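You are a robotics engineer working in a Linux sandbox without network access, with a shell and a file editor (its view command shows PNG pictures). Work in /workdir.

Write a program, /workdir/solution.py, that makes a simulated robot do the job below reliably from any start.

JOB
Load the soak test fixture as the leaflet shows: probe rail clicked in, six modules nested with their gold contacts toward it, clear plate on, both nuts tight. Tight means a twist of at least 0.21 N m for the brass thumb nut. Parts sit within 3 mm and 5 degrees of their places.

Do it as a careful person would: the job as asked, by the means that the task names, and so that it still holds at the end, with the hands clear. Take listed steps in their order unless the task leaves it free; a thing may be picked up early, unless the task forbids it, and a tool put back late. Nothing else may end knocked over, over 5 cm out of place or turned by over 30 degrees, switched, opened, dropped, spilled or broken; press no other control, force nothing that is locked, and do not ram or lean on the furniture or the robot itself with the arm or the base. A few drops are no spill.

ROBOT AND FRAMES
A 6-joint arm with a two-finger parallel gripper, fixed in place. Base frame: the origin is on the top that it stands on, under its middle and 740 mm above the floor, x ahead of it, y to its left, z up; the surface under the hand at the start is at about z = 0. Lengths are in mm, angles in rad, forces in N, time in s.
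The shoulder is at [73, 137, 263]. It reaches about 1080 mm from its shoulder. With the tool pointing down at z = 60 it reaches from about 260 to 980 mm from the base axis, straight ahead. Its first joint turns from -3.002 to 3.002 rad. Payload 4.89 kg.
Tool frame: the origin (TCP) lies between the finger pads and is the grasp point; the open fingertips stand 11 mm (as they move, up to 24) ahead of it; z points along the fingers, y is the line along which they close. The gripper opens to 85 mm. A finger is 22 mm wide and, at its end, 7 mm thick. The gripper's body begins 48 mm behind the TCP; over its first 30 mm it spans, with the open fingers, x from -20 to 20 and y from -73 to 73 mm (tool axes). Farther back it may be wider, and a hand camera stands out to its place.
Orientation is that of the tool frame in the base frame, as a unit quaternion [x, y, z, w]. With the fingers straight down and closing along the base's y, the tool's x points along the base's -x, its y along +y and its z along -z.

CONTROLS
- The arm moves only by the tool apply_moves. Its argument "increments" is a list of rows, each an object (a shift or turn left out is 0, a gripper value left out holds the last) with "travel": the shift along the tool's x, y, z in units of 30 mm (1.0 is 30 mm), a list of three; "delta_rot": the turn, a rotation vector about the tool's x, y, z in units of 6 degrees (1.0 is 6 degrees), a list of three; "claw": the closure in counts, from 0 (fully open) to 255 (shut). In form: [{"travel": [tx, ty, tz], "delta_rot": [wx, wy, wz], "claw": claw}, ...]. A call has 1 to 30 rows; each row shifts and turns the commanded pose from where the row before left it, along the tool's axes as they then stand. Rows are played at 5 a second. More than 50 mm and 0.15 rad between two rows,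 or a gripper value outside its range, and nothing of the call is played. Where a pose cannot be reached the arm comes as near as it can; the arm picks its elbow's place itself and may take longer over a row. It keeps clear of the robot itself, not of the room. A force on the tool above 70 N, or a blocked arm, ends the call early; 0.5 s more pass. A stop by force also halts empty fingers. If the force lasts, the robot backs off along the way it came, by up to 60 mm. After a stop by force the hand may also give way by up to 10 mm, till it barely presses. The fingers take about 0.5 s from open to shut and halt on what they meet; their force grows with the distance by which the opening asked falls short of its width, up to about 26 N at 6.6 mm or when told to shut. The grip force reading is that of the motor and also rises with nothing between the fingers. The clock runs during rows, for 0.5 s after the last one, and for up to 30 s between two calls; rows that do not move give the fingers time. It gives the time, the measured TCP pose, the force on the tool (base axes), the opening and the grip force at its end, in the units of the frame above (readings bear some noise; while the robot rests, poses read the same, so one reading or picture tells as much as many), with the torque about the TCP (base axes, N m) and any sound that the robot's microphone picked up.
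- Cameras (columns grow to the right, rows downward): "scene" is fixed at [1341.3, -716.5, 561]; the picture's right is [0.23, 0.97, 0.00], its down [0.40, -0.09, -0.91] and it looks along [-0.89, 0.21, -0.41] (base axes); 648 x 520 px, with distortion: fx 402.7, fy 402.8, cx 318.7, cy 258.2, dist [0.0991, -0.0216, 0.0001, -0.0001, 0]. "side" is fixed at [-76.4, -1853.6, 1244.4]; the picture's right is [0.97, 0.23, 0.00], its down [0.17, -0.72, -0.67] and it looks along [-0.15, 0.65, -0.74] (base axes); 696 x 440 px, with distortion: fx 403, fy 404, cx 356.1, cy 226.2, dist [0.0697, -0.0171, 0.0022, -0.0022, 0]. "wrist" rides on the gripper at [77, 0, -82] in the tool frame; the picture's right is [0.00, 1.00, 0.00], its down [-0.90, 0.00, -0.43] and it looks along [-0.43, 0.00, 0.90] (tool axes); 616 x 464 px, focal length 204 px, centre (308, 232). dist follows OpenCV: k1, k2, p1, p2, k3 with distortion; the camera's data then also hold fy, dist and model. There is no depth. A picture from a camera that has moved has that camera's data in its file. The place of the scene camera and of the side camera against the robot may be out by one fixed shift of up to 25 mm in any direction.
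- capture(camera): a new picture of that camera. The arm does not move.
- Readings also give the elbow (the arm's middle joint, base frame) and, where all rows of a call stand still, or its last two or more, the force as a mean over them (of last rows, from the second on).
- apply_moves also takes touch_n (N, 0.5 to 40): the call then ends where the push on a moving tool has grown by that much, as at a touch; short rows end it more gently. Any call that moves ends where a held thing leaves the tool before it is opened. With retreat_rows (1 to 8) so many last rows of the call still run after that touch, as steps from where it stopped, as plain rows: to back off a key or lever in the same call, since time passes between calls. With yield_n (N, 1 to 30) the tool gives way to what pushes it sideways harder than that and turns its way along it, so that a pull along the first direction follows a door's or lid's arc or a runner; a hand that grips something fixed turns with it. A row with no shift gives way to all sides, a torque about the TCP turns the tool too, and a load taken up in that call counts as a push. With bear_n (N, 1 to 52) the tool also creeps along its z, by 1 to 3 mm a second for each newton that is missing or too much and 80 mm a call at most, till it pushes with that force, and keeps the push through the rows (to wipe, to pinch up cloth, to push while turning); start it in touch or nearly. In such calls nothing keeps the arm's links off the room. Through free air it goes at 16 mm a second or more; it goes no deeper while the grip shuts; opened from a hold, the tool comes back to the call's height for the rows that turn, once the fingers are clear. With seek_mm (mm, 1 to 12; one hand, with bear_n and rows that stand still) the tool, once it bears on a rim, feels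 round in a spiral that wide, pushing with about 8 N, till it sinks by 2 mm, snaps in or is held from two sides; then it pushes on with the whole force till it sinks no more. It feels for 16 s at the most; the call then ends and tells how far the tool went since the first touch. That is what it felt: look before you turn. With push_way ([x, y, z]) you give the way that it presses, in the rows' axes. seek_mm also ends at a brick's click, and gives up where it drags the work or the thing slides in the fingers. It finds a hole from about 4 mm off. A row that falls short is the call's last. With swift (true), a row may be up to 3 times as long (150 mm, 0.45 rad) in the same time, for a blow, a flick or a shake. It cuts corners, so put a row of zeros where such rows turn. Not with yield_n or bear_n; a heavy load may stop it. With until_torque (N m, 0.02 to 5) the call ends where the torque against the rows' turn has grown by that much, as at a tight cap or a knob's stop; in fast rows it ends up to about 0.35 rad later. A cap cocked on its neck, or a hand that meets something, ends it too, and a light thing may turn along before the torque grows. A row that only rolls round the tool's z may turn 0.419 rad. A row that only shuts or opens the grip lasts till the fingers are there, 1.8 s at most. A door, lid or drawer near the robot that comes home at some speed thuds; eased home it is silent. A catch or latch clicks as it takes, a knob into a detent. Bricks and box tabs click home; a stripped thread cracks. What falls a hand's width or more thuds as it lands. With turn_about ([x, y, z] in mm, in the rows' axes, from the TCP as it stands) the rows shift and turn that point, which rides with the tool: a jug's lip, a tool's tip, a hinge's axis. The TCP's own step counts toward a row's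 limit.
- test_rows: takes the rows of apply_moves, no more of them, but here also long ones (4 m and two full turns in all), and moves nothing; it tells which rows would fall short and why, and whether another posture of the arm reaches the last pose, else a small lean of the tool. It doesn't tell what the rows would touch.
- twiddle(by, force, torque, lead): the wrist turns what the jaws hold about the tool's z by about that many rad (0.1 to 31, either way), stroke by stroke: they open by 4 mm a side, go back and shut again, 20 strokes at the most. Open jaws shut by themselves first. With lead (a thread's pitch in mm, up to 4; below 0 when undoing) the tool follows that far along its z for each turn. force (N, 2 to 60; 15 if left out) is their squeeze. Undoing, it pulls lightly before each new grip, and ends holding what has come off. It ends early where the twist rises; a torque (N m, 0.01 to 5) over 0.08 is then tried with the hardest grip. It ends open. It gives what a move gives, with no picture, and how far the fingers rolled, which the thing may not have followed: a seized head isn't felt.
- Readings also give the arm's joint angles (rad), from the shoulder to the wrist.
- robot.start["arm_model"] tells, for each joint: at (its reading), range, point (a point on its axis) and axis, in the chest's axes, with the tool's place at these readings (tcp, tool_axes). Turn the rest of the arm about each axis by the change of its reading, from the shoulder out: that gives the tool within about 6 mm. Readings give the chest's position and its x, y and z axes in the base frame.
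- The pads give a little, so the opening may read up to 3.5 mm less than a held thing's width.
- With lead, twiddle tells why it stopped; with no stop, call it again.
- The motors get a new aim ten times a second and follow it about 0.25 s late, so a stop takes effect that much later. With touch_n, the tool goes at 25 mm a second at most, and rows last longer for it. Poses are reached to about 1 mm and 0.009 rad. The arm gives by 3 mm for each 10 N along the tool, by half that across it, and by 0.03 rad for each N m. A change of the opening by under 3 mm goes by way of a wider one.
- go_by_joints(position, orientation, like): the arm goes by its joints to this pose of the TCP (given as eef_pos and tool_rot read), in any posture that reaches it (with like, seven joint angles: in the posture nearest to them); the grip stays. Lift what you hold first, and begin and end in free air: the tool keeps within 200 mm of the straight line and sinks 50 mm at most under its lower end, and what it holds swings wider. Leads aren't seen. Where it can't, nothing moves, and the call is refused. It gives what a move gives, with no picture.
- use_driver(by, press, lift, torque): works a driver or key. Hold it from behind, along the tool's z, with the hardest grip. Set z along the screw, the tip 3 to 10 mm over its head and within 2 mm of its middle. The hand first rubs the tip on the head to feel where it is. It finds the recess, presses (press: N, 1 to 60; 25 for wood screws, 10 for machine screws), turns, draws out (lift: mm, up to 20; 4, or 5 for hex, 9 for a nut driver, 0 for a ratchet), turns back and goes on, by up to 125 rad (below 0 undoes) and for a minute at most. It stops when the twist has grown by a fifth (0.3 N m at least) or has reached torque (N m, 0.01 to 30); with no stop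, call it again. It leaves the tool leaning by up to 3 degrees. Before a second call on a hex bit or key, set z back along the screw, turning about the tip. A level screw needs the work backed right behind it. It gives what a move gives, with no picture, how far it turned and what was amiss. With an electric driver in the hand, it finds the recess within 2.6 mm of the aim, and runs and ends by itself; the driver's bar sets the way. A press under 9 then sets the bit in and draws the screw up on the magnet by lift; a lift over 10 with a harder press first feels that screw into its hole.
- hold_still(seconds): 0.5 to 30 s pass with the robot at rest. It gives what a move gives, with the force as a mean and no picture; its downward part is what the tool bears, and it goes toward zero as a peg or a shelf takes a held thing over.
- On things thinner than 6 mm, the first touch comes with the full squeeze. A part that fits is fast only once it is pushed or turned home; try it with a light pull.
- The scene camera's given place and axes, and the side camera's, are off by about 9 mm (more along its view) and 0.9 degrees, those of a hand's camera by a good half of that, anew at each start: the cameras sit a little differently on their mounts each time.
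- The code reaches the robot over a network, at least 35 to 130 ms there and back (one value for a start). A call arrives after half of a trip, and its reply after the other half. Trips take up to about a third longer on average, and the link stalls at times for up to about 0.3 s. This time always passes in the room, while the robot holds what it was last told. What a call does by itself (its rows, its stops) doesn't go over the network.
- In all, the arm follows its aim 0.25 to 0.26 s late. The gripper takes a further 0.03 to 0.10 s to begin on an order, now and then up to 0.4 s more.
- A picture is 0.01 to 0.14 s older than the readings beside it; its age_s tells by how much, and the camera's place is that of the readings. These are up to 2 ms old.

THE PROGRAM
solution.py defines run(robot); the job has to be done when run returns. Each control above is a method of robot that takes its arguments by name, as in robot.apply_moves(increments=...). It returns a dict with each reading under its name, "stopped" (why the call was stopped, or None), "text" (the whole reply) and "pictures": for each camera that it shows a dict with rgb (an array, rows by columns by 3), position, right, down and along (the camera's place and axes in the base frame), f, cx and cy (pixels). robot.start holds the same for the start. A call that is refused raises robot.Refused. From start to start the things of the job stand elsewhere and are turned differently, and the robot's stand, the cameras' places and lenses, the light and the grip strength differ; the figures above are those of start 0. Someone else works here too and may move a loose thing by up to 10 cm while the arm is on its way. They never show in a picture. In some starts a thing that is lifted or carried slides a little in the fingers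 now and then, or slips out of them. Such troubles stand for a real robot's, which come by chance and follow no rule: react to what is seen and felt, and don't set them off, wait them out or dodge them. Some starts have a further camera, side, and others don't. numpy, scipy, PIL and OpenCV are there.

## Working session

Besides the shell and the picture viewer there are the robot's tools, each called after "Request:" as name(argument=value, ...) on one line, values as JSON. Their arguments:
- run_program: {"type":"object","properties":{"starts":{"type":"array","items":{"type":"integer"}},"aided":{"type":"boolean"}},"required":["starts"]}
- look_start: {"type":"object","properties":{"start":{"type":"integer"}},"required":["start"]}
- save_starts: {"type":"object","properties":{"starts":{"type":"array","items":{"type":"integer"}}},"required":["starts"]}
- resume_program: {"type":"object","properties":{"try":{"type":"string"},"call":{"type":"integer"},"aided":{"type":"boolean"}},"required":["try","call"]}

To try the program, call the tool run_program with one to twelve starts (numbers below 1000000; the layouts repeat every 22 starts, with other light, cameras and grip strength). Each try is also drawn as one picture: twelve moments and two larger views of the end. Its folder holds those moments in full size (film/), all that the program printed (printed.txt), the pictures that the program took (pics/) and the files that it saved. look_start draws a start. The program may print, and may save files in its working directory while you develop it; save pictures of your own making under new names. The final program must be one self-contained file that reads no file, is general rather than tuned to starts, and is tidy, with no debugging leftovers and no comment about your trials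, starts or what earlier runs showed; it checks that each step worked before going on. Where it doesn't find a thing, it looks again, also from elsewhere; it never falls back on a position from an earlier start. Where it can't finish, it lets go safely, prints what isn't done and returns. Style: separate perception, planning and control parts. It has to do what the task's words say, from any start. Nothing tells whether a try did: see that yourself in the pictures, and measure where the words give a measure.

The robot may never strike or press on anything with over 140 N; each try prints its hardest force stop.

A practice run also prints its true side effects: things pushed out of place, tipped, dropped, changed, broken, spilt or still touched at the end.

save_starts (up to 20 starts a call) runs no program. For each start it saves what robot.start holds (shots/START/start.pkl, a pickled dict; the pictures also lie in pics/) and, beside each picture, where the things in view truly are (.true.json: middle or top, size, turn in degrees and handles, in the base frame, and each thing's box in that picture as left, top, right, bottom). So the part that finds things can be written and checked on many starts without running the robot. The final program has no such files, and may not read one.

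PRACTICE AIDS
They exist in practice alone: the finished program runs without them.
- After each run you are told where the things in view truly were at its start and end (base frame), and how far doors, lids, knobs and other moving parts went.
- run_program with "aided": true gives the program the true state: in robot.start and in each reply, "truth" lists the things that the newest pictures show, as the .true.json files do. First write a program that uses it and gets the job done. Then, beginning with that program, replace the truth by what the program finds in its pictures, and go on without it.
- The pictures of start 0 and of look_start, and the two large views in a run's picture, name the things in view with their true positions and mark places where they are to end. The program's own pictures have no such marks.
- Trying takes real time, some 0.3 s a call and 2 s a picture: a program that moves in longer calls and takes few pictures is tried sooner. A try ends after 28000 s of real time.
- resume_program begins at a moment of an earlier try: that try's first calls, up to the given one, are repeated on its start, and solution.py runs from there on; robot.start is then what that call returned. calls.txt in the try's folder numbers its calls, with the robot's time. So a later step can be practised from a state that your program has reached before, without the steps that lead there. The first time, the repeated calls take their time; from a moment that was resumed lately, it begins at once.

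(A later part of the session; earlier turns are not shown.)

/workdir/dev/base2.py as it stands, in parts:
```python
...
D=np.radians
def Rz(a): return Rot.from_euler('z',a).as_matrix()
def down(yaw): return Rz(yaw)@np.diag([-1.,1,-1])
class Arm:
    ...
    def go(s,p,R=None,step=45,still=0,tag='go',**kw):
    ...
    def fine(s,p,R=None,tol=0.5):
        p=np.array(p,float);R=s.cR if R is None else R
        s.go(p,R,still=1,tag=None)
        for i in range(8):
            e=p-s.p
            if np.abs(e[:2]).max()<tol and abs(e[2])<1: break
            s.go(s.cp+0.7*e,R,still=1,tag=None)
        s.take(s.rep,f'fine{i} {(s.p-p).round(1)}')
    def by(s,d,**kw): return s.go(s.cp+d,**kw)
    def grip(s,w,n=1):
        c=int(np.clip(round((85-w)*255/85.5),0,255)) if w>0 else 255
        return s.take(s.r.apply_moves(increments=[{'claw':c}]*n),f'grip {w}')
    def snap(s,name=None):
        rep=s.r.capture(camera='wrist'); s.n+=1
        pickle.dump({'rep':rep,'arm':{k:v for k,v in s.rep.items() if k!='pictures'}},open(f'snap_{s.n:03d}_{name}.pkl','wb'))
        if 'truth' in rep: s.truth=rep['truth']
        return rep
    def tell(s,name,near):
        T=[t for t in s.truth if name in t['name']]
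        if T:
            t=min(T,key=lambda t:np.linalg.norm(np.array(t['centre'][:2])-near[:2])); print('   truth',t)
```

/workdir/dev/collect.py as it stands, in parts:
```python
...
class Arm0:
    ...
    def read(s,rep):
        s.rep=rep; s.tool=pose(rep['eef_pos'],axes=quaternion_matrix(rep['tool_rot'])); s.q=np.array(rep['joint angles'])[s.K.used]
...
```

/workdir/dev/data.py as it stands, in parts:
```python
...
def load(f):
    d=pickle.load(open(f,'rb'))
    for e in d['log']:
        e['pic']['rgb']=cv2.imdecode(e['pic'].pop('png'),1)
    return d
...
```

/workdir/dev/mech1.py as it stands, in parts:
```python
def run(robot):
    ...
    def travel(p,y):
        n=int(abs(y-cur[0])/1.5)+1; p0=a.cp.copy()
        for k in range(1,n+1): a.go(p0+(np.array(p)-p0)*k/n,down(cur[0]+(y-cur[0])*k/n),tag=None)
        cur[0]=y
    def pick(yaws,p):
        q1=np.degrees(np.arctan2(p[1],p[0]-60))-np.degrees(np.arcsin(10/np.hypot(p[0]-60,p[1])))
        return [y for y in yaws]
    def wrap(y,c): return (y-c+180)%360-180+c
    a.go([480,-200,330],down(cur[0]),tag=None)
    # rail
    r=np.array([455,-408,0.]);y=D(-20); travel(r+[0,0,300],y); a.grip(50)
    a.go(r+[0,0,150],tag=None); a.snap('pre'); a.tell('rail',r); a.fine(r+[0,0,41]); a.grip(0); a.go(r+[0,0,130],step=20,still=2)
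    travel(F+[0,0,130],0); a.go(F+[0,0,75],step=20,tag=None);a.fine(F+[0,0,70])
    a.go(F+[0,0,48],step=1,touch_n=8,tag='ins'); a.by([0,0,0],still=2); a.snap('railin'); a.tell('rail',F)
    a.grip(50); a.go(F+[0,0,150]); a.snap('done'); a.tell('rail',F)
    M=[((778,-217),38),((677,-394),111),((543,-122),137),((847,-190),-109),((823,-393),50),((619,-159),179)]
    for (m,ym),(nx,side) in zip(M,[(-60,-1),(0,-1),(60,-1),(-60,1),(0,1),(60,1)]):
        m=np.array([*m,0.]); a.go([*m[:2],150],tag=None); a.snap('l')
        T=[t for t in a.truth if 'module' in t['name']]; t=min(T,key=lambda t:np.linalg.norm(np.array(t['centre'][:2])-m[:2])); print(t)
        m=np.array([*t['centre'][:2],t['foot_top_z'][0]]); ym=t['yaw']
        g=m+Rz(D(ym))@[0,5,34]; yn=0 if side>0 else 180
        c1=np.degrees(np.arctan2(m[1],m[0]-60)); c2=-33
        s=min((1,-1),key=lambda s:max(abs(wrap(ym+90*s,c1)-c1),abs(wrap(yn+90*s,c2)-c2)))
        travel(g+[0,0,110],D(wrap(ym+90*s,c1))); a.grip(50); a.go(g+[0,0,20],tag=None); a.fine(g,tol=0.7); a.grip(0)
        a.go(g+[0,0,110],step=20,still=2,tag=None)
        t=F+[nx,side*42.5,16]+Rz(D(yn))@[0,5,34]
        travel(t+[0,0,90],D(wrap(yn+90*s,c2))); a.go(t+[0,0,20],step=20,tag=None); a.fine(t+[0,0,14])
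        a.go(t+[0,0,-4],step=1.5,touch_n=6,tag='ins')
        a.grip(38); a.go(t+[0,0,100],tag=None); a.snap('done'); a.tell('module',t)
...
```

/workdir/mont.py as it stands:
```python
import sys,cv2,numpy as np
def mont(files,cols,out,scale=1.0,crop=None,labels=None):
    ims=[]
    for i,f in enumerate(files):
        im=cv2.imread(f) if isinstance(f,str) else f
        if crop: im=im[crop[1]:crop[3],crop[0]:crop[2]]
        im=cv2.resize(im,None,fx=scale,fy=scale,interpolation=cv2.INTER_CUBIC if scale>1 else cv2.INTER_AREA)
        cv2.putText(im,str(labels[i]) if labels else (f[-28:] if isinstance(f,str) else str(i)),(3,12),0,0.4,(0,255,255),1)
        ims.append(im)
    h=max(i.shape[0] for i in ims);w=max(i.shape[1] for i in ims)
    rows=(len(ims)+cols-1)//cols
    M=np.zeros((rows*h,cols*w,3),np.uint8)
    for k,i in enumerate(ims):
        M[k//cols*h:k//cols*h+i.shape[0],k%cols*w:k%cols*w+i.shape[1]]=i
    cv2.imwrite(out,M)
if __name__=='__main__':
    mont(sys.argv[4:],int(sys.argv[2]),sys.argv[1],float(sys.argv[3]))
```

```bash
cd /workdir; head -n 40 runs/016_start4/printed.txt | cut -c1-330
```

```text
yaw0 [np.float64(0.0)]
grip 50 t 6.0 p [453.1, -405.1, 299.6] d [-1.9  2.9 -0.4] [ 0.2  0.2 -0.2] F [0.4, 0.2, -0.5] T [-0.01, 0.0, -0.01] o 49.9 0.1 {'mean force': [-0.01, -0.11, 0.14]}
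   truth {'name': 'white probe rail', 'centre': [455.0, -408.0, 13.0], 'size': [198.0, 41.0, 26.0], 'yaw': -20.0, 'tilt': 0, 'foot_top_z': [0.0, 26.0]}
fine7 [-0.4  0.2  0.2] t 16.8 p [454.6, -407.8, 41.2] d [-0.8 -0.  -0.3] [ 0.   0.1 -0.1] F [-0.6, -0.5, 0.0] T [-0.02, 0.0, 0.0] o 50.4 0.0 {}
grip 0 t 18.3 p [455.0, -409.1, 45.2] d [-0.4 -1.3  3.7] [-0.5  0.1 -0.1] F [0.3, -1.6, 10.0] T [-0.04, 0.02, -0.05] o 25.2 22.3 {'mean force': [0.38, -1.1, 7.05]}
go t 19.4 p [455.3, -408.0, 73.8] d [  0.3   0.  -56.2] [-0.2  0.  -0.1] F [-0.7, 0.2, 0.3] T [0.0, 0.05, 0.01] o 0.0 17.3 {'stopped': 'stopped in row 4: the held thing left the tool; the commanded pose is now the measured one', 'stopped in row 4': 'the held thing left the tool; the commanded pose is now the measured one'}
fine1 [-0.4 -0.2 -0.2] t 23.8 p [479.6, -275.2, 69.8] d [-0.9  0.8 -1.5] [ 0.1 -0.1 -0.1] F [-0.7, 0.4, 0.5] T [0.02, -0.01, 0.01] o 0.0 17.8 {}
ins t 29.2 p [480.0, -275.5, 46.7] d [ 0.  -0.5 -1.3] [ 0.2 -0.1 -0.1] F [-0.5, 0.8, 0.0] T [0.01, -0.01, 0.02] o 0.0 17.6 {}
go t 30.3 p [480.0, -275.5, 46.8] d [ 0.  -0.5 -1.2] [ 0.1 -0.1 -0.1] F [-0.8, 0.0, 0.1] T [0.0, 0.02, -0.02] o 0.0 17.7 {'mean force': [-0.08, 0.09, -0.11]}
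   truth {'name': 'white probe rail', 'centre': [440.0, -401.0, 18.0], 'size': [198.0, 41.0, 26.0], 'yaw': -20.0, 'tilt': 52, 'foot_top_z': [-7.0, 42.0]}
grip 50 t 31.5 p [480.0, -275.5, 46.8] d [ 0.  -0.5 -1.2] [ 0.1 -0.1 -0.1] F [0.7, 0.2, 0.3] T [0.0, 0.02, 0.04] o 49.9 0.0 {'mean force': [0.04, -0.16, -0.09]}
go t 32.7 p [480.5, -275.1, 150.5] d [ 0.5 -0.1  0.5] [ 0.1 -0.2 -0.1] F [0.3, -0.9, -0.9] T [-0.01, -0.02, 0.0] o 49.9 0.1 {}
   truth {'name': 'white probe rail', 'centre': [440.0, -401.0, 18.0], 'size': [198.0, 41.0, 26.0], 'yaw': -20.0, 'tilt': 52, 'foot_top_z': [-7.0, 42.0]}
{'name': 'silver sensor module', 'centre': [778.0, -217.0, 14.0], 'size': [32.0, 40.0, 28.0], 'yaw': 38.0, 'tilt': 0, 'foot_top_z': [0.0, 28.0]}
grip 50 t 39.0 p [774.8, -213.5, 142.6] d [-0.1 -0.4 -1.4] [-0.1 -0.1  0. ] F [-0.6, 0.1, 0.1] T [0.03, 0.01, 0.01] o 49.9 0.1 {'mean force': [0.22, 0.16, 0.23]}
fine0 [-0.   0.3 -0.7] t 40.9 p [774.9, -212.8, 33.3] d [-0.   0.3 -0.7] [-0.1 -0.1  0. ] F [-0.8, -0.5, 0.0] T [0.0, -0.02, 0.03] o 49.9 0.1 {}
grip 0 t 42.3 p [774.9, -212.8, 33.4] d [-0.   0.3 -0.6] [ 0.  -0.3  0. ] F [-0.9, 0.0, -0.3] T [-0.05, 0.0, -0.02] o 24.6 22.0 {'mean force': [-0.24, -0.34, 0.17]}
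fine1 [ 0.4  0.4 -0.5] t 52.4 p [420.4, -322.1, 63.5] d [ 0.   0.4 -2. ] [ 0.2 -0.2 -0.2] F [0.0, 0.2, -0.5] T [0.01, 0.03, -0.02] o 24.6 21.5 {}
ins t 55.4 p [420.6, -322.7, 49.2] d [ 0.6 -0.2  3.2] [ 0.1 -0.2 -0.2] F [0.5, -0.2, 1.2] T [0.0, 0.0, 0.03] o 24.6 21.7 {'stopped': "stopped in row 12: the force on the tool changed by as much as was asked; the commanded pose now lies on the row's line, as far along as the tool got", 'stopped in row 12': "the force on the tool 
grip 38 t 56.4 p [420.6, -322.7, 49.2] d [0. 0. 0.] [0. 0. 0.] F [-0.1, 0.7, 0.4] T [-0.01, 0.02, -0.01] o 38.1 0.1 {'mean force': [0.13, 0.12, 0.31]}
   truth {'name': 'silver sensor module', 'centre': [420.0, -317.0, 30.0], 'size': [32.0, 40.0, 28.0], 'yaw': 180.0, 'tilt': 0, 'foot_top_z': [16.0, 44.0]}
{'name': 'silver sensor module', 'centre': [677.0, -394.0, 18.0], 'size': [32.0, 40.0, 28.0], 'yaw': 111.0, 'tilt': 0, 'foot_top_z': [4.0, 32.0]}
grip 50 t 62.9 p [673.6, -395.2, 147.2] d [ 1.3  0.6 -0.8] [0.1 0.1 0.1] F [-0.2, 0.2, 0.2] T [0.0, 0.02, -0.01] o 50.7 0.0 {'mean force': [-0.35, 0.05, 0.18]}
fine1 [ 0.7  0.1 -0.1] t 65.7 p [673.0, -395.7, 37.9] d [0.3 1.6 0.3] [0.1 0.1 0.1] F [-0.2, 0.7, -0.3] T [-0.02, 0.0, -0.02] o 50.7 0.1 {}
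grip 0 t 66.8 p [673.0, -395.7, 38.0] d [0.3 1.6 0.4] [0.1 0.  0.1] F [0.4, -0.8, 0.4] T [0.01, -0.02, -0.02] o 27.5 22.2 {'mean force': [-0.12, -0.02, 0.18]}
fine1 [ 0.3 -0.3 -0.8] t 74.6 p [480.3, -322.8, 63.2] d [ 0.4  0.3 -2. ] [-0.2  0.3 -0.1] F [-0.4, 0.5, -0.1] T [0.03, 0.01, -0.03] o 27.5 22.1 {}
ins t 77.3 p [479.9, -322.8, 52.7] d [-0.1 -0.3  6.7] [ 0.   0.3 -0.1] F [0.9, 0.5, -0.4] T [0.04, 0.0, 0.0] o 27.5 21.6 {'stopped': "stopped in row 11: the force on the tool changed by as much as was asked; the commanded pose now lies on the row's line, as far along as the tool got", 'stopped in row 11': "the force on the tool 
grip 38 t 78.3 p [479.9, -322.8, 52.6] d [ 0.   0.  -0.1] [-0.2  0.   0.5] F [0.0, 0.6, -0.3] T [0.01, 0.02, -0.02] o 38.5 0.2 {'mean force': [-0.11, 0.17, -0.04]}
   truth {'name': 'silver sensor module', 'centre': [480.0, -319.0, 35.0], 'size': [32.0, 40.0, 28.0], 'yaw': 180.0, 'tilt': 16, 'foot_top_z': [16.0, 53.0]}
{'name': 'silver sensor module', 'centre': [543.0, -122.0, 14.0], 'size': [32.0, 40.0, 28.0], 'yaw': 137.0, 'tilt': 0, 'foot_top_z': [0.0, 28.0]}
grip 50 t 91.5 p [537.9, -125.5, 144.8] d [-1.7  0.2  0.8] [-0.1 -0.4  0.1] F [0.8, -0.5, -0.9] T [0.0, 0.0, 0.03] o 50.5 0.0 {'mean force': [-0.03, 0.07, -0.06]}
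fine1 [-0.1  0.4  0.3] t 94.4 p [539.5, -125.3, 34.3] d [-2.2 -0.   0.7] [-0.  -0.3  0.1] F [-0.1, 0.0, 0.7] T [0.04, 0.0, -0.03] o 50.5 0.0 {}
grip 0 t 95.5 p [539.5, -125.3, 34.5] d [-2.2 -0.   0.9] [-0.1 -0.4  0.1] F [0.7, 0.0, 1.1] T [-0.02, 0.02, 0.02] o 24.6 21.8 {'mean force': [-0.16, 0.28, 0.84]}
fine7 [0.4 0.5 0.7] t 109.3 p [540.4, -322.0, 64.7] d [-0.7  0.2  0.8] [ 0.1 -0.2  0.4] F [-0.6, 0.9, -0.5] T [0.01, 0.0, 0.02] o 24.6 22.6 {}
ins t 112.0 p [539.8, -322.4, 50.8] d [-0.2  0.1  4.8] [ 0.2 -0.3  0.4] F [0.6, -0.3, 0.3] T [-0.01, -0.04, 0.04] o 24.6 21.9 {'stopped': "stopped in row 11: the force on the tool changed by as much as was asked; the commanded pose now lies on the row's line, as far along as the tool got", 'stopped in row 11': "the force on the 
grip 38 t 113.0 p [539.8, -322.3, 50.7] d [ 0.   0.1 -0.1] [0. 0. 0.] F [0.1, -0.2, 0.7] T [-0.01, 0.06, -0.02] o 38.4 0.0 {'mean force': [0.09, 0.07, -0.07]}
   truth {'name': 'silver sensor module', 'centre': [540.0, -318.0, 30.0], 'size': [32.0, 40.0, 28.0], 'yaw': -180.0, 'tilt': 0, 'foot_top_z': [16.0, 44.0]}
{'name': 'silver sensor module', 'centre': [847.0, -190.0, 14.0], 'size': [32.0, 40.0, 28.0], 'yaw': -109.0, 'tilt': 0, 'foot_top_z': [0.0, 28.0]}
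grip 50 t 119.8 p [852.2, -191.4, 142.0] d [ 0.5  0.2 -2. ] [-0.2  0.  -0. ] F [-0.3, 0.9, 0.0] T [0.02, 0.0, -0.02] o 50.6 0.1 {'mean force': [0.05, 0.13, 0.16]}
fine0 [-0.6  0.4 -0.6] t 121.9 p [851.1, -191.2, 33.4] d [-0.6  0.4 -0.6] [-0.2  0.  -0. ] F [1.2, 0.3, 0.4] T [0.01, -0.06, -0.02] o 50.6 0.1 {}
```

View /workdir/runs/016_start4/film.png

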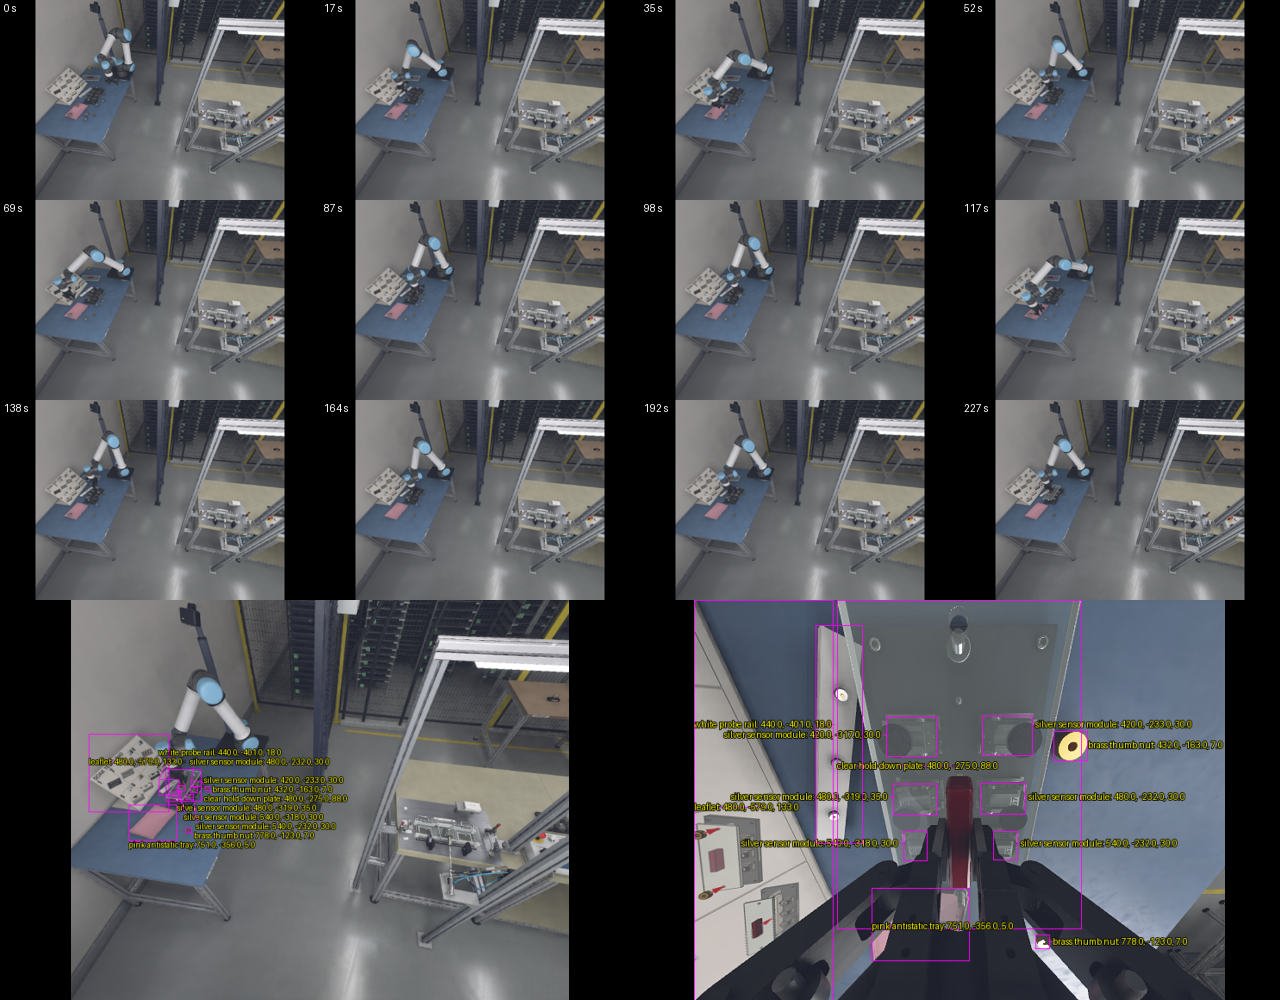

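```bash
cd /workdir; ls runs/016_start4/*.pkl | head -30; cat > dev/show.py <<'EOF'
import sys,pickle,cv2,numpy as np; sys.path.insert(0,'/workdir')
from mont import mont
ims=[]
for f in sys.argv[2:]:
    f,_,c=f.partition(':')
    im=pickle.load(open(f,'rb'))['rep']['pictures']['wrist']['rgb'][...,::-1] if f.endswith('pkl') else cv2.imread(f)
    if c:
        x0,y0,x1,y1,z=map(int,c.split(',')); im=cv2.resize(im[y0:y1,x0:x1],None,fx=z,fy=z,interpolation=cv2.INTER_CUBIC)
    ims.append(np.ascontiguousarray(im))
mont(ims,int(sys.argv[1]),'/workdir/tmp/a.png')
EOF
python dev/show.py 2 runs/016_start4/snap_001_pre.pkl:158,20,458,280,3 runs/016_start4/snap_002_railin.pkl:158,20,458,280,3 runs/016_start4/snap_003_done.pkl:158,20,458,280,3 runs/010_start1/snap_001_railpre.pkl:158,20,458,280,3
```

```text
runs/016_start4/snap_001_pre.pkl
runs/016_start4/snap_002_railin.pkl
runs/016_start4/snap_003_done.pkl
runs/016_start4/snap_004_l.pkl
runs/016_start4/snap_005_done.pkl
runs/016_start4/snap_006_l.pkl
runs/016_start4/snap_007_done.pkl
runs/016_start4/snap_008_l.pkl
runs/016_start4/snap_009_done.pkl
runs/016_start4/snap_010_l.pkl
runs/016_start4/snap_011_done.pkl
runs/016_start4/snap_012_l.pkl
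runs/016_start4/snap_013_done.pkl
runs/016_start4/snap_014_l.pkl
runs/016_start4/snap_015_done.pkl
runs/016_start4/snap_016_pre.pkl
runs/016_start4/snap_017_pre.pkl
runs/016_start4/snap_018_held.pkl
runs/016_start4/snap_019_held.pkl
runs/016_start4/snap_020_held.pkl
```

View /workdir/tmp/a.png

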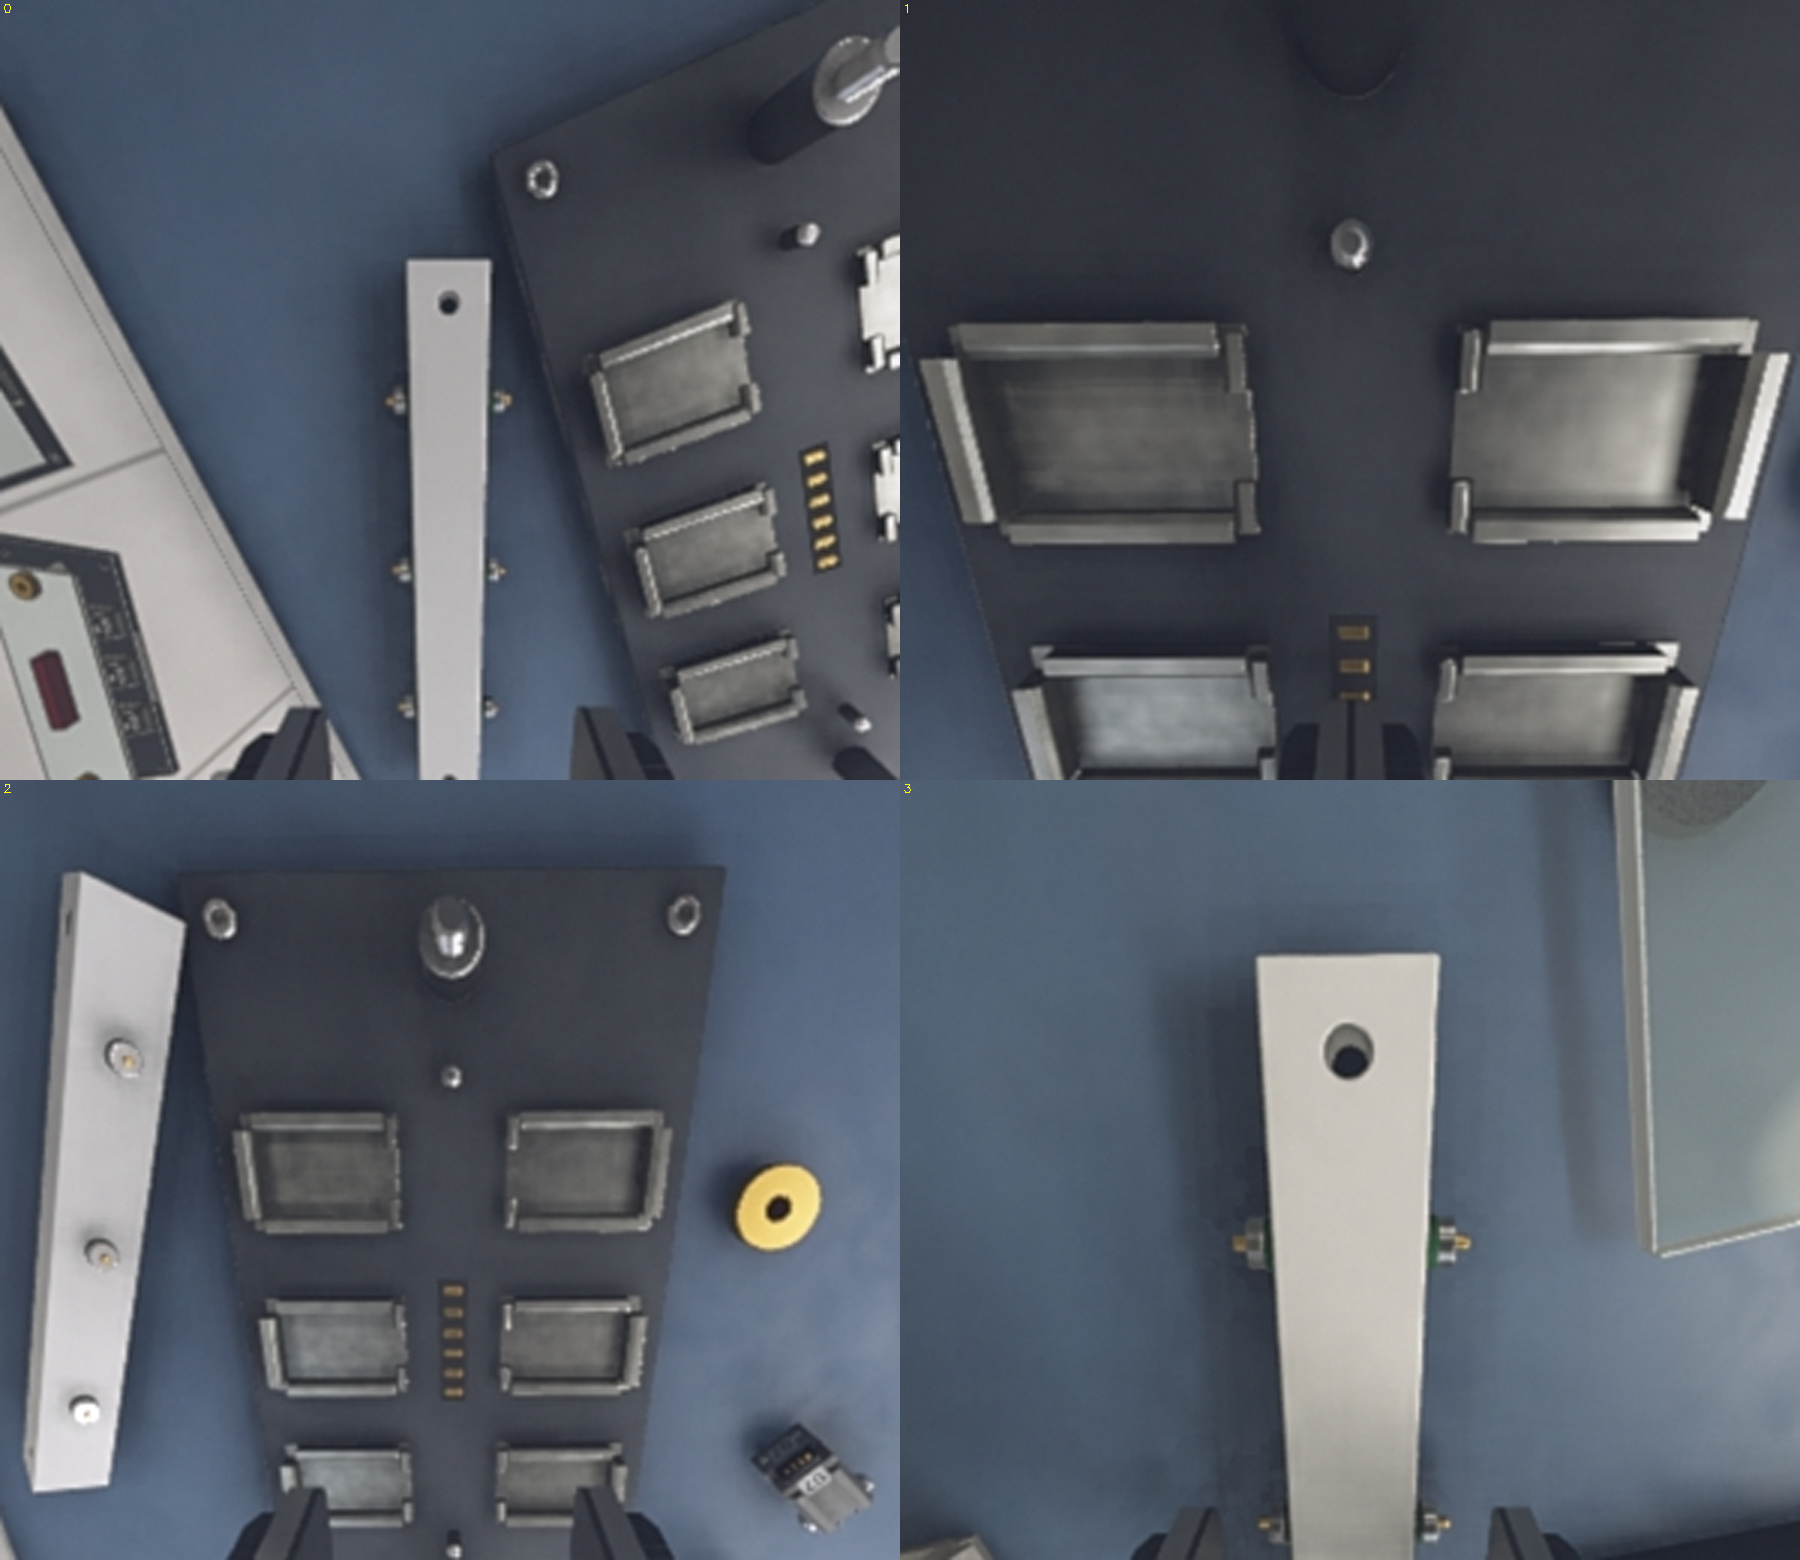

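```bash
cd /workdir; python - <<'EOF'
s=open('dev/mech1.py').read()
s=s.replace("a.fine(r+[0,0,41]); a.grip(0); a.go(r+[0,0,130],step=20,still=2)","r=r+Rz(y)@[-30,0,0]; a.fine(r+[0,0,37]); a.grip(0); a.go(r+[0,0,130],step=20,still=2); a.snap('held'); a.tell('rail',r)")
s=s.replace("travel(F+[0,0,130],0); a.go(F+[0,0,75],step=20,tag=None);a.fine(F+[0,0,70])","travel(F+[-30,0,130],0); a.go(F+[-30,0,75],step=20,tag=None);a.fine(F+[-30,0,68]); a.snap('held'); a.tell('rail',F)")
s=s.replace("a.go(F+[0,0,48],step=1,touch_n=8,tag='ins'); a.by([0,0,0],still=2)","a.go(F+[-30,0,46],step=1,touch_n=8,tag='ins'); a.by([0,0,0],still=2)")
s=s.replace("a.grip(50); a.go(F+[0,0,150]);","a.grip(36); a.go(F+[-30,0,150]);")
s=s.replace("[0,5,34]","[0,8,35.5]")
open('dev/mech1.py','w').write(s)
EOF
cat dev/base2.py dev/mech1.py > solution.py
```

```text
(no output)
```

Request:
run_program(starts=[4], aided=true)

```text
start 4: the program ran to its end; ended at 220 s after 175 calls; force stops 0; side effects: soak cover is still touched; picture: runs/017_start4/film.png
truly, at the start (base frame, mm): silver sensor module middle [778.0, -217.0, 14.0], turned 38.0 degrees; silver sensor module middle [677.0, -394.0, 18.0], turned 111.0 degrees; silver sensor module middle [543.0, -122.0, 14.0], turned 137.0 degrees; silver sensor module middle [847.0, -190.0, 14.0], turned -109.0 degrees; silver sensor module middle [823.0, -393.0, 18.0], turned 50.0 degrees; silver sensor module middle [619.0, -159.0, 14.0], turned 179.0 degrees; clear hold-down plate middle [154.0, -495.0, 19.0], turned -79.0 degrees; white probe rail middle [455.0, -408.0, 13.0], turned -20.0 degrees; brass thumb nut middle [432.0, -163.0, 7.0], turned -27.0 degrees; brass thumb nut middle [778.0, -123.0,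 7.0], turned -71.0 degrees
truly, at the end (base frame, mm): silver sensor module middle [420.0, -318.0, 30.0], turned 180.0 degrees; silver sensor module middle [481.0, -317.0, 30.0], turned -180.0 degrees; silver sensor module middle [541.0, -317.0, 30.0], turned -180.0 degrees; silver sensor module middle [420.0, -233.0, 30.0], turned 1.0 degrees; silver sensor module middle [480.0, -232.0, 30.0], turned 0.0 degrees; silver sensor module middle [540.0, -232.0, 30.0], turned 0.0 degrees; clear hold-down plate middle [479.0, -276.0, 87.0], turned 0.0 degrees; white probe rail middle [480.0, -275.0, 28.0], turned 0.0 degrees; brass thumb nut middle [432.0, -163.0, 7.0], turned -27.0 degrees; brass thumb nut middle [778.0, -123.0, 7.0], turned -71.0 degrees; leaflet middle [480.0, -579.0, 133.0], turned -180.0 degrees; pink antistatic tray middle [751.0, -356.0, 5.0], turned 172.0 degrees
6 -1.2] [0.  0.  0.2] F [0.4, 0.2, -0.4] T [0.0, 0.01, 0.01] o 25.3 21.9 {}
ins t 191.9 p [540.4, -225.1, 55.4] d [ 0.4 -0.6  7.9] [0.  0.  0.2] F [-0.7, 0.7, 0.1] T [-0.04, -0.02, 0.05] o 25.3 22.0 {'stopped': "stopped in row 8: the force on the tool changed by as much as was asked; the commanded pose now lies on the row's line, as far along as the tool got", 'stopped in row 8': "the force on the tool changed by as much as was asked; the commanded pose now lies on the row's line, as far along as the tool got"}
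grip 38 t 192.8 p [540.4, -225.1, 55.4] d [0. 0. 0.] [0. 0. 0.] F [-0.3, -0.1, 0.4] T [-0.02, 0.0, 0.02] o 38.1 0.1 {'mean force': [0.04, -0.02, 0.04]}
   truth {'name': 'silver sensor module', 'centre': [540.0, -232.0, 30.0], 'size': [32.0, 40.0, 28.0], 'yaw': 0.0, 'tilt': 0, 'foot_top_z': [16.0, 44.0]}
   truth {'name': 'clear hold-down plate', 'centre': [154.0, -495.0, 19.0], 'size': [260.0, 112.0, 38.0], 'yaw': -79.0, 'tilt': 0, 'foot_top_z': [0.0, 38.0]}
grip 45 t 198.6 p [152.3, -493.3, 190.3] d [-1.7  1.7 -0.7] [ 0.  -0.2 -0.1] F [0.2, -0.6, -0.1] T [-0.02, -0.04, -0.03] o 45.0 0.1 {'mean force': [0.18, -0.03, -0.05]}
go t 199.7 p [152.3, -492.8, 90.5] d [-1.7  2.2 -0.5] [ 0.2 -0.1 -0.1] F [-0.1, 0.3, 0.2] T [-0.01, 0.0, -0.01] o 45.0 0.1 {}
fine7 [ 0.2 -0.2  0.1] t 208.4 p [154.2, -495.2, 41.1] d [-0.8  1.6  0.5] [ 0.  -0.2 -0.1] F [0.7, -0.2, -0.1] T [0.01, 0.01, 0.02] o 45.0 0.0 {}
grip 0 t 210.2 p [154.2, -495.1, 41.2] d [-0.8  1.7  0.6] [ 0.  -0.2 -0.1] F [0.2, -1.6, 0.8] T [0.05, 0.0, 0.02] o 16.0 21.6 {'mean force': [-0.24, 0.5, 0.71]}
go t 212.4 p [152.2, -494.3, 120.7] d [-1.8  0.7 -0.3] [ 0.  -0.2 -0.1] F [-0.5, -0.3, -2.3] T [-0.01, 0.03, -0.02] o 16.0 21.7 {'mean force': [-0.13, 0.07, -2.94]}
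   truth {'name': 'clear hold-down plate', 'centre': [152.0, -494.0, 99.0], 'size': [260.0, 112.0, 38.0], 'yaw': -79.0, 'tilt': 0, 'foot_top_z': [79.0, 118.0]}
go t 214.2 p [152.6, -398.3, 159.0] d [-1.4  1.7 -1. ] [ 0.  -0.2 -0.1] F [0.0, 0.3, -2.9] T [0.0, 0.04, 0.01] o 16.0 21.8 {}
fine1 [-0.1 -0.4 -0.5] t 219.2 p [479.9, -275.4, 109.5] d [-1.3 -1.5 -0.8] [ 0.1  0.  -0.3] F [0.7, 0.1, -2.9] T [0.01, 0.01, 0.01] o 16.0 22.2 {}
   truth {'name': 'clear hold-down plate', 'centre': [479.0, -275.0, 87.0], 'size': [260.0, 112.0, 38.0], 'yaw': 0.0, 'tilt': 0, 'foot_top_z': [68.0, 107.0]}
go t 220.2 p [479.8, -275.5, 109.5] d [-1.4 -1.6 -0.8] [ 0.1  0.  -0.3] F [-0.2, 0.1, -3.4] T [0.01, 0.02, -0.04] o 16.0 22.4 {'mean force': [0.37, 0.08, -3.0]}
```

```bash
cd /workdir; head -n 16 runs/017_start4/printed.txt | cut -c1-420; grep -E "^grip 0|^ins|truth" runs/017_start4/printed.txt | cut -c1-170 | tail -n 28; tail -n 2 runs/017_start4/calls.txt
```

```text
yaw0 [np.float64(0.0)]
grip 50 t 6.0 p [452.9, -405.8, 299.7] d [-2.1  2.2 -0.3] [-0.1  0.2 -0.1] F [-0.2, 0.1, -0.3] T [0.03, -0.01, 0.02] o 50.1 0.0 {'mean force': [-0.1, 0.08, -0.19]}
   truth {'name': 'white probe rail', 'centre': [455.0, -408.0, 13.0], 'size': [198.0, 41.0, 26.0], 'yaw': -20.0, 'tilt': 0, 'foot_top_z': [0.0, 26.0]}
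fine1 [-0.3  0.2  0.1] t 9.7 p [426.5, -397.5, 37.1] d [-0.7  1.  -1.2] [-0.1  0.2 -0.1] F [-0.4, 0.0, -0.3] T [0.02, -0.03, 0.01] o 50.1 0.1 {}
grip 0 t 10.8 p [426.5, -397.5, 37.2] d [-0.7  1.  -1.1] [ 0.   0.1 -0.1] F [-0.8, 0.2, 0.4] T [-0.02, 0.01, -0.01] o 24.0 21.5 {'mean force': [0.04, -0.32, 0.37]}
go t 12.8 p [426.1, -398.3, 129.8] d [-0.7 -0.6 -0.2] [ 0.1  0.3 -0.1] F [-0.1, -0.3, -1.9] T [0.01, 0.04, -0.02] o 24.0 21.5 {'mean force': [0.32, 0.26, -1.19]}
   truth {'name': 'white probe rail', 'centre': [455.0, -409.0, 106.0], 'size': [198.0, 41.0, 26.0], 'yaw': -20.0, 'tilt': 0, 'foot_top_z': [92.0, 119.0]}
fine6 [-0.2 -0.4  0. ] t 21.9 p [449.8, -275.4, 68.0] d [-0.8 -0.4 -0.2] [-0.2  0.2  0. ] F [0.2, 0.9, -1.3] T [-0.01, -0.01, -0.03] o 24.0 21.9 {}
   truth {'name': 'white probe rail', 'centre': [481.0, -275.0, 44.0], 'size': [198.0, 41.0, 26.0], 'yaw': 0.0, 'tilt': 0, 'foot_top_z': [30.0, 57.0]}
ins t 24.2 p [450.2, -275.4, 63.4] d [ 0.2 -0.4 17.4] [-0.1  0.1  0.1] F [-0.4, 0.0, 0.1] T [0.02, 0.02, 0.06] o 24.0 21.8 {'stopped': "stopped in row 8: the force on the tool changed by as much as was asked; the commanded pose now lies on the row's line, as far along as the tool got", 'stopped in row 8': "the force on the tool changed by as much as was asked; the commanded pose now lies on the row's line, as far alo
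go t 25.3 p [450.2, -275.4, 63.4] d [0. 0. 0.] [0. 0. 0.] F [-0.2, 1.2, 0.1] T [0.03, 0.01, 0.05] o 24.0 21.7 {'mean force': [-0.38, 0.55, 0.18]}
   truth {'name': 'white probe rail', 'centre': [481.0, -275.0, 39.0], 'size': [198.0, 41.0, 26.0], 'yaw': 0.0, 'tilt': 0, 'foot_top_z': [26.0, 52.0]}
grip 36 t 26.3 p [451.4, -275.2, 63.3] d [ 1.2  0.2 -0.1] [0. 0. 0.] F [0.5, -0.5, -0.4] T [-0.01, -0.03, 0.0] o 36.2 0.0 {'mean force': [-0.01, 0.11, 0.03]}
go t 27.3 p [450.4, -274.8, 149.7] d [ 0.4  0.2 -0.3] [-0.1 -0.1  0. ] F [0.4, 0.5, 0.5] T [-0.01, 0.01, 0.0] o 36.2 0.0 {}
   truth {'name': 'white probe rail', 'centre': [480.0, -275.0, 28.0], 'size': [198.0, 41.0, 26.0], 'yaw': 0.0, 'tilt': 0, 'foot_top_z': [15.0, 41.0]}
{'name': 'silver sensor module', 'centre': [778.0, -217.0, 14.0], 'size': [32.0, 40.0, 28.0], 'yaw': 38.0, 'tilt': 0, 'foot_top_z': [0.0, 28.0]}
grip 0 t 10.8 p [426.5, -397.5, 37.2] d [-0.7  1.  -1.1] [ 0.   0.1 -0.1] F [-0.8, 0.2, 0.4] T [-0.02, 0.01, -0.01] o 24.0 21.5 {'mean force': [0.04, -0.32, 0.37]}
   truth {'name': 'white probe rail', 'centre': [455.0, -409.0, 106.0], 'size': [198.0, 41.0, 26.0], 'yaw': -20.0, 'tilt': 0, 'foot_top_z': [92.0, 119.0]}
   truth {'name': 'white probe rail', 'centre': [481.0, -275.0, 44.0], 'size': [198.0, 41.0, 26.0], 'yaw': 0.0, 'tilt': 0, 'foot_top_z': [30.0, 57.0]}
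ins t 24.2 p [450.2, -275.4, 63.4] d [ 0.2 -0.4 17.4] [-0.1  0.1  0.1] F [-0.4, 0.0, 0.1] T [0.02, 0.02, 0.06] o 24.0 21.8 {'stopped': "stopped in row 8: the force on the
   truth {'name': 'white probe rail', 'centre': [481.0, -275.0, 39.0], 'size': [198.0, 41.0, 26.0], 'yaw': 0.0, 'tilt': 0, 'foot_top_z': [26.0, 52.0]}
   truth {'name': 'white probe rail', 'centre': [480.0, -275.0, 28.0], 'size': [198.0, 41.0, 26.0], 'yaw': 0.0, 'tilt': 0, 'foot_top_z': [15.0, 41.0]}
grip 0 t 37.1 p [773.5, -210.6, 36.3] d [0.2 0.9 1.4] [ 0.  -0.3  0. ] F [0.2, 0.7, 0.8] T [-0.01, 0.01, 0.02] o 25.3 22.0 {'mean force': [-0.1, 0.15, 0.64]}
ins t 56.8 p [419.9, -325.3, 52.4] d [-0.1  0.2  4.9] [ 0.   0.  -0.2] F [-0.5, 0.3, 0.5] T [0.03, 0.0, 0.01] o 24.8 21.1 {'stopped': "stopped in row 12: the force on the
   truth {'name': 'silver sensor module', 'centre': [420.0, -318.0, 30.0], 'size': [32.0, 40.0, 28.0], 'yaw': 180.0, 'tilt': 0, 'foot_top_z': [16.0, 44.0]}
grip 0 t 68.4 p [669.6, -397.4, 39.0] d [-0.4 -1.1 -0.9] [ 0.2 -0.3  0.1] F [-0.2, 0.4, 0.5] T [0.0, -0.03, 0.0] o 25.4 21.9 {'mean force': [-0.01, -0.12, 0.12]}
ins t 79.4 p [480.5, -325.6, 55.5] d [ 0.5 -0.1  8. ] [ 0.2 -0.2  0.1] F [-0.2, 0.7, -0.9] T [0.0, 0.0, -0.01] o 24.9 22.1 {'stopped': "stopped in row 10: the force on th
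   truth {'name': 'silver sensor module', 'centre': [481.0, -317.0, 30.0], 'size': [32.0, 40.0, 28.0], 'yaw': -180.0, 'tilt': 0, 'foot_top_z': [16.0, 44.0]}
grip 0 t 96.2 p [536.9, -128.5, 36.2] d [-1.3 -0.5  1.2] [-0.3  0.  -0.1] F [0.1, -0.2, 2.3] T [0.0, 0.0, 0.0] o 24.8 21.5 {'mean force': [-0.45, 0.28, 2.19]}
ins t 106.5 p [540.4, -325.8, 52.2] d [ 0.4 -0.3  4.7] [ 0.  -0.2 -0.1] F [0.5, 0.0, 0.4] T [-0.03, 0.01, 0.0] o 24.8 21.4 {'stopped': "stopped in row 13: the force on th
   truth {'name': 'silver sensor module', 'centre': [541.0, -317.0, 30.0], 'size': [32.0, 40.0, 28.0], 'yaw': -180.0, 'tilt': 0, 'foot_top_z': [16.0, 44.0]}
grip 0 t 119.4 p [854.1, -192.9, 35.3] d [-0.1  0.7 -0.3] [0.2 0.2 0.2] F [0.0, -0.7, 0.2] T [-0.01, -0.02, -0.02] o 25.2 21.8 {'mean force': [-0.39, -0.08, 0.24]}
ins t 132.6 p [420.1, -225.1, 51.4] d [ 0.1 -0.6  3.9] [-0.1  0.1  0.2] F [1.1, 0.8, 0.0] T [0.0, 0.0, -0.03] o 25.2 21.7 {'stopped': "stopped in row 12: the force on the
   truth {'name': 'silver sensor module', 'centre': [420.0, -233.0, 30.0], 'size': [32.0, 40.0, 28.0], 'yaw': 1.0, 'tilt': 0, 'foot_top_z': [16.0, 44.0]}
grip 0 t 146.4 p [817.2, -387.2, 40.0] d [0.3 0.7 0.5] [-0.1  0.   0.1] F [0.3, 0.1, -0.2] T [0.02, 0.04, 0.04] o 25.2 21.4 {'mean force': [0.31, -0.09, -0.03]}
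ins t 156.9 p [480.2, -224.6, 55.8] d [ 0.2 -0.1  8.3] [-0.   0.2  0.2] F [-0.8, 0.6, 0.2] T [0.01, -0.02, -0.04] o 25.2 21.5 {'stopped': "stopped in row 8: the force on 
   truth {'name': 'silver sensor module', 'centre': [480.0, -232.0, 30.0], 'size': [32.0, 40.0, 28.0], 'yaw': 0.0, 'tilt': 0, 'foot_top_z': [16.0, 44.0]}
grip 0 t 172.0 p [619.1, -166.9, 36.1] d [-0.9 -0.8  0. ] [0.  0.2 0. ] F [-0.2, -0.1, 0.7] T [0.0, 0.02, 0.01] o 25.3 22.1 {'mean force': [-0.18, 0.33, 0.77]}
ins t 191.9 p [540.4, -225.1, 55.4] d [ 0.4 -0.6  7.9] [0.  0.  0.2] F [-0.7, 0.7, 0.1] T [-0.04, -0.02, 0.05] o 25.3 22.0 {'stopped': "stopped in row 8: the force on the
   truth {'name': 'silver sensor module', 'centre': [540.0, -232.0, 30.0], 'size': [32.0, 40.0, 28.0], 'yaw': 0.0, 'tilt': 0, 'foot_top_z': [16.0, 44.0]}
   truth {'name': 'clear hold-down plate', 'centre': [154.0, -495.0, 19.0], 'size': [260.0, 112.0, 38.0], 'yaw': -79.0, 'tilt': 0, 'foot_top_z': [0.0, 38.0]}
grip 0 t 210.2 p [154.2, -495.1, 41.2] d [-0.8  1.7  0.6] [ 0.  -0.2 -0.1] F [0.2, -1.6, 0.8] T [0.05, 0.0, 0.02] o 16.0 21.6 {'mean force': [-0.24, 0.5, 0.71]}
   truth {'name': 'clear hold-down plate', 'centre': [152.0, -494.0, 99.0], 'size': [260.0, 112.0, 38.0], 'yaw': -79.0, 'tilt': 0, 'foot_top_z': [79.0, 118.0]}
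   truth {'name': 'clear hold-down plate', 'centre': [479.0, -275.0, 87.0], 'size': [260.0, 112.0, 38.0], 'yaw': 0.0, 'tilt': 0, 'foot_top_z': [68.0, 107.0]}
174 219.2 s capture
175 220.2 s apply_moves
```

```bash
cd /workdir; cat > dev/mech2.py <<'EOF'
def run(robot):
    a=Arm(robot)
    F=np.array([480,-275,0.]); t=F+[0,0,44+41]
    for off in [(0,0),(1.5,0),(0,1.5),(2.5,0),(0,-2.5),(0.0,0.0)]:
        print('OFF',off)
        a.go(t+[0,0,25],down(0),step=5,tag=None); a.fine(t+[*off,22]); a.snap('held'); a.tell('plate',t)
        a.go(t+[*off,-4],step=1.5,touch_n=8,tag='ins'); a.by([0,0,0],still=2); a.snap('in'); a.tell('plate',t)
        if a.p[2]>t[2]+5:
            a.by([0,0,0],still=3,bear_n=12,seek_mm=4,tag='seek'); print(a.rep['text']); a.snap('in'); a.tell('plate',t)
    a.grip(40); a.go(t+[0,0,70]); a.snap('done'); a.tell('plate',t)
    g=np.array([432,-163,26.]); a.go(g+[0,0,120],down(D(-90))); a.grip(50); a.go(g+[0,0,20]); a.fine(g); a.snap('pre'); a.grip(0); a.snap('held')
    a.go(g+[0,0,120],step=20,still=2)
    t=F+[-116,0,68+26]; a.go(t+[0,0,30]); a.fine(t+[0,0,6]); a.snap('held'); a.tell('nut',t)
    a.go(t+[0,0,-10],step=1,touch_n=5,tag='ins'); a.by([0,0,0],still=2); a.snap('in'); a.tell('nut',t)
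    a.by([0,0,0],still=1)
EOF
cat dev/base2.py dev/mech2.py > solution.py
```

```text
(no output)
```

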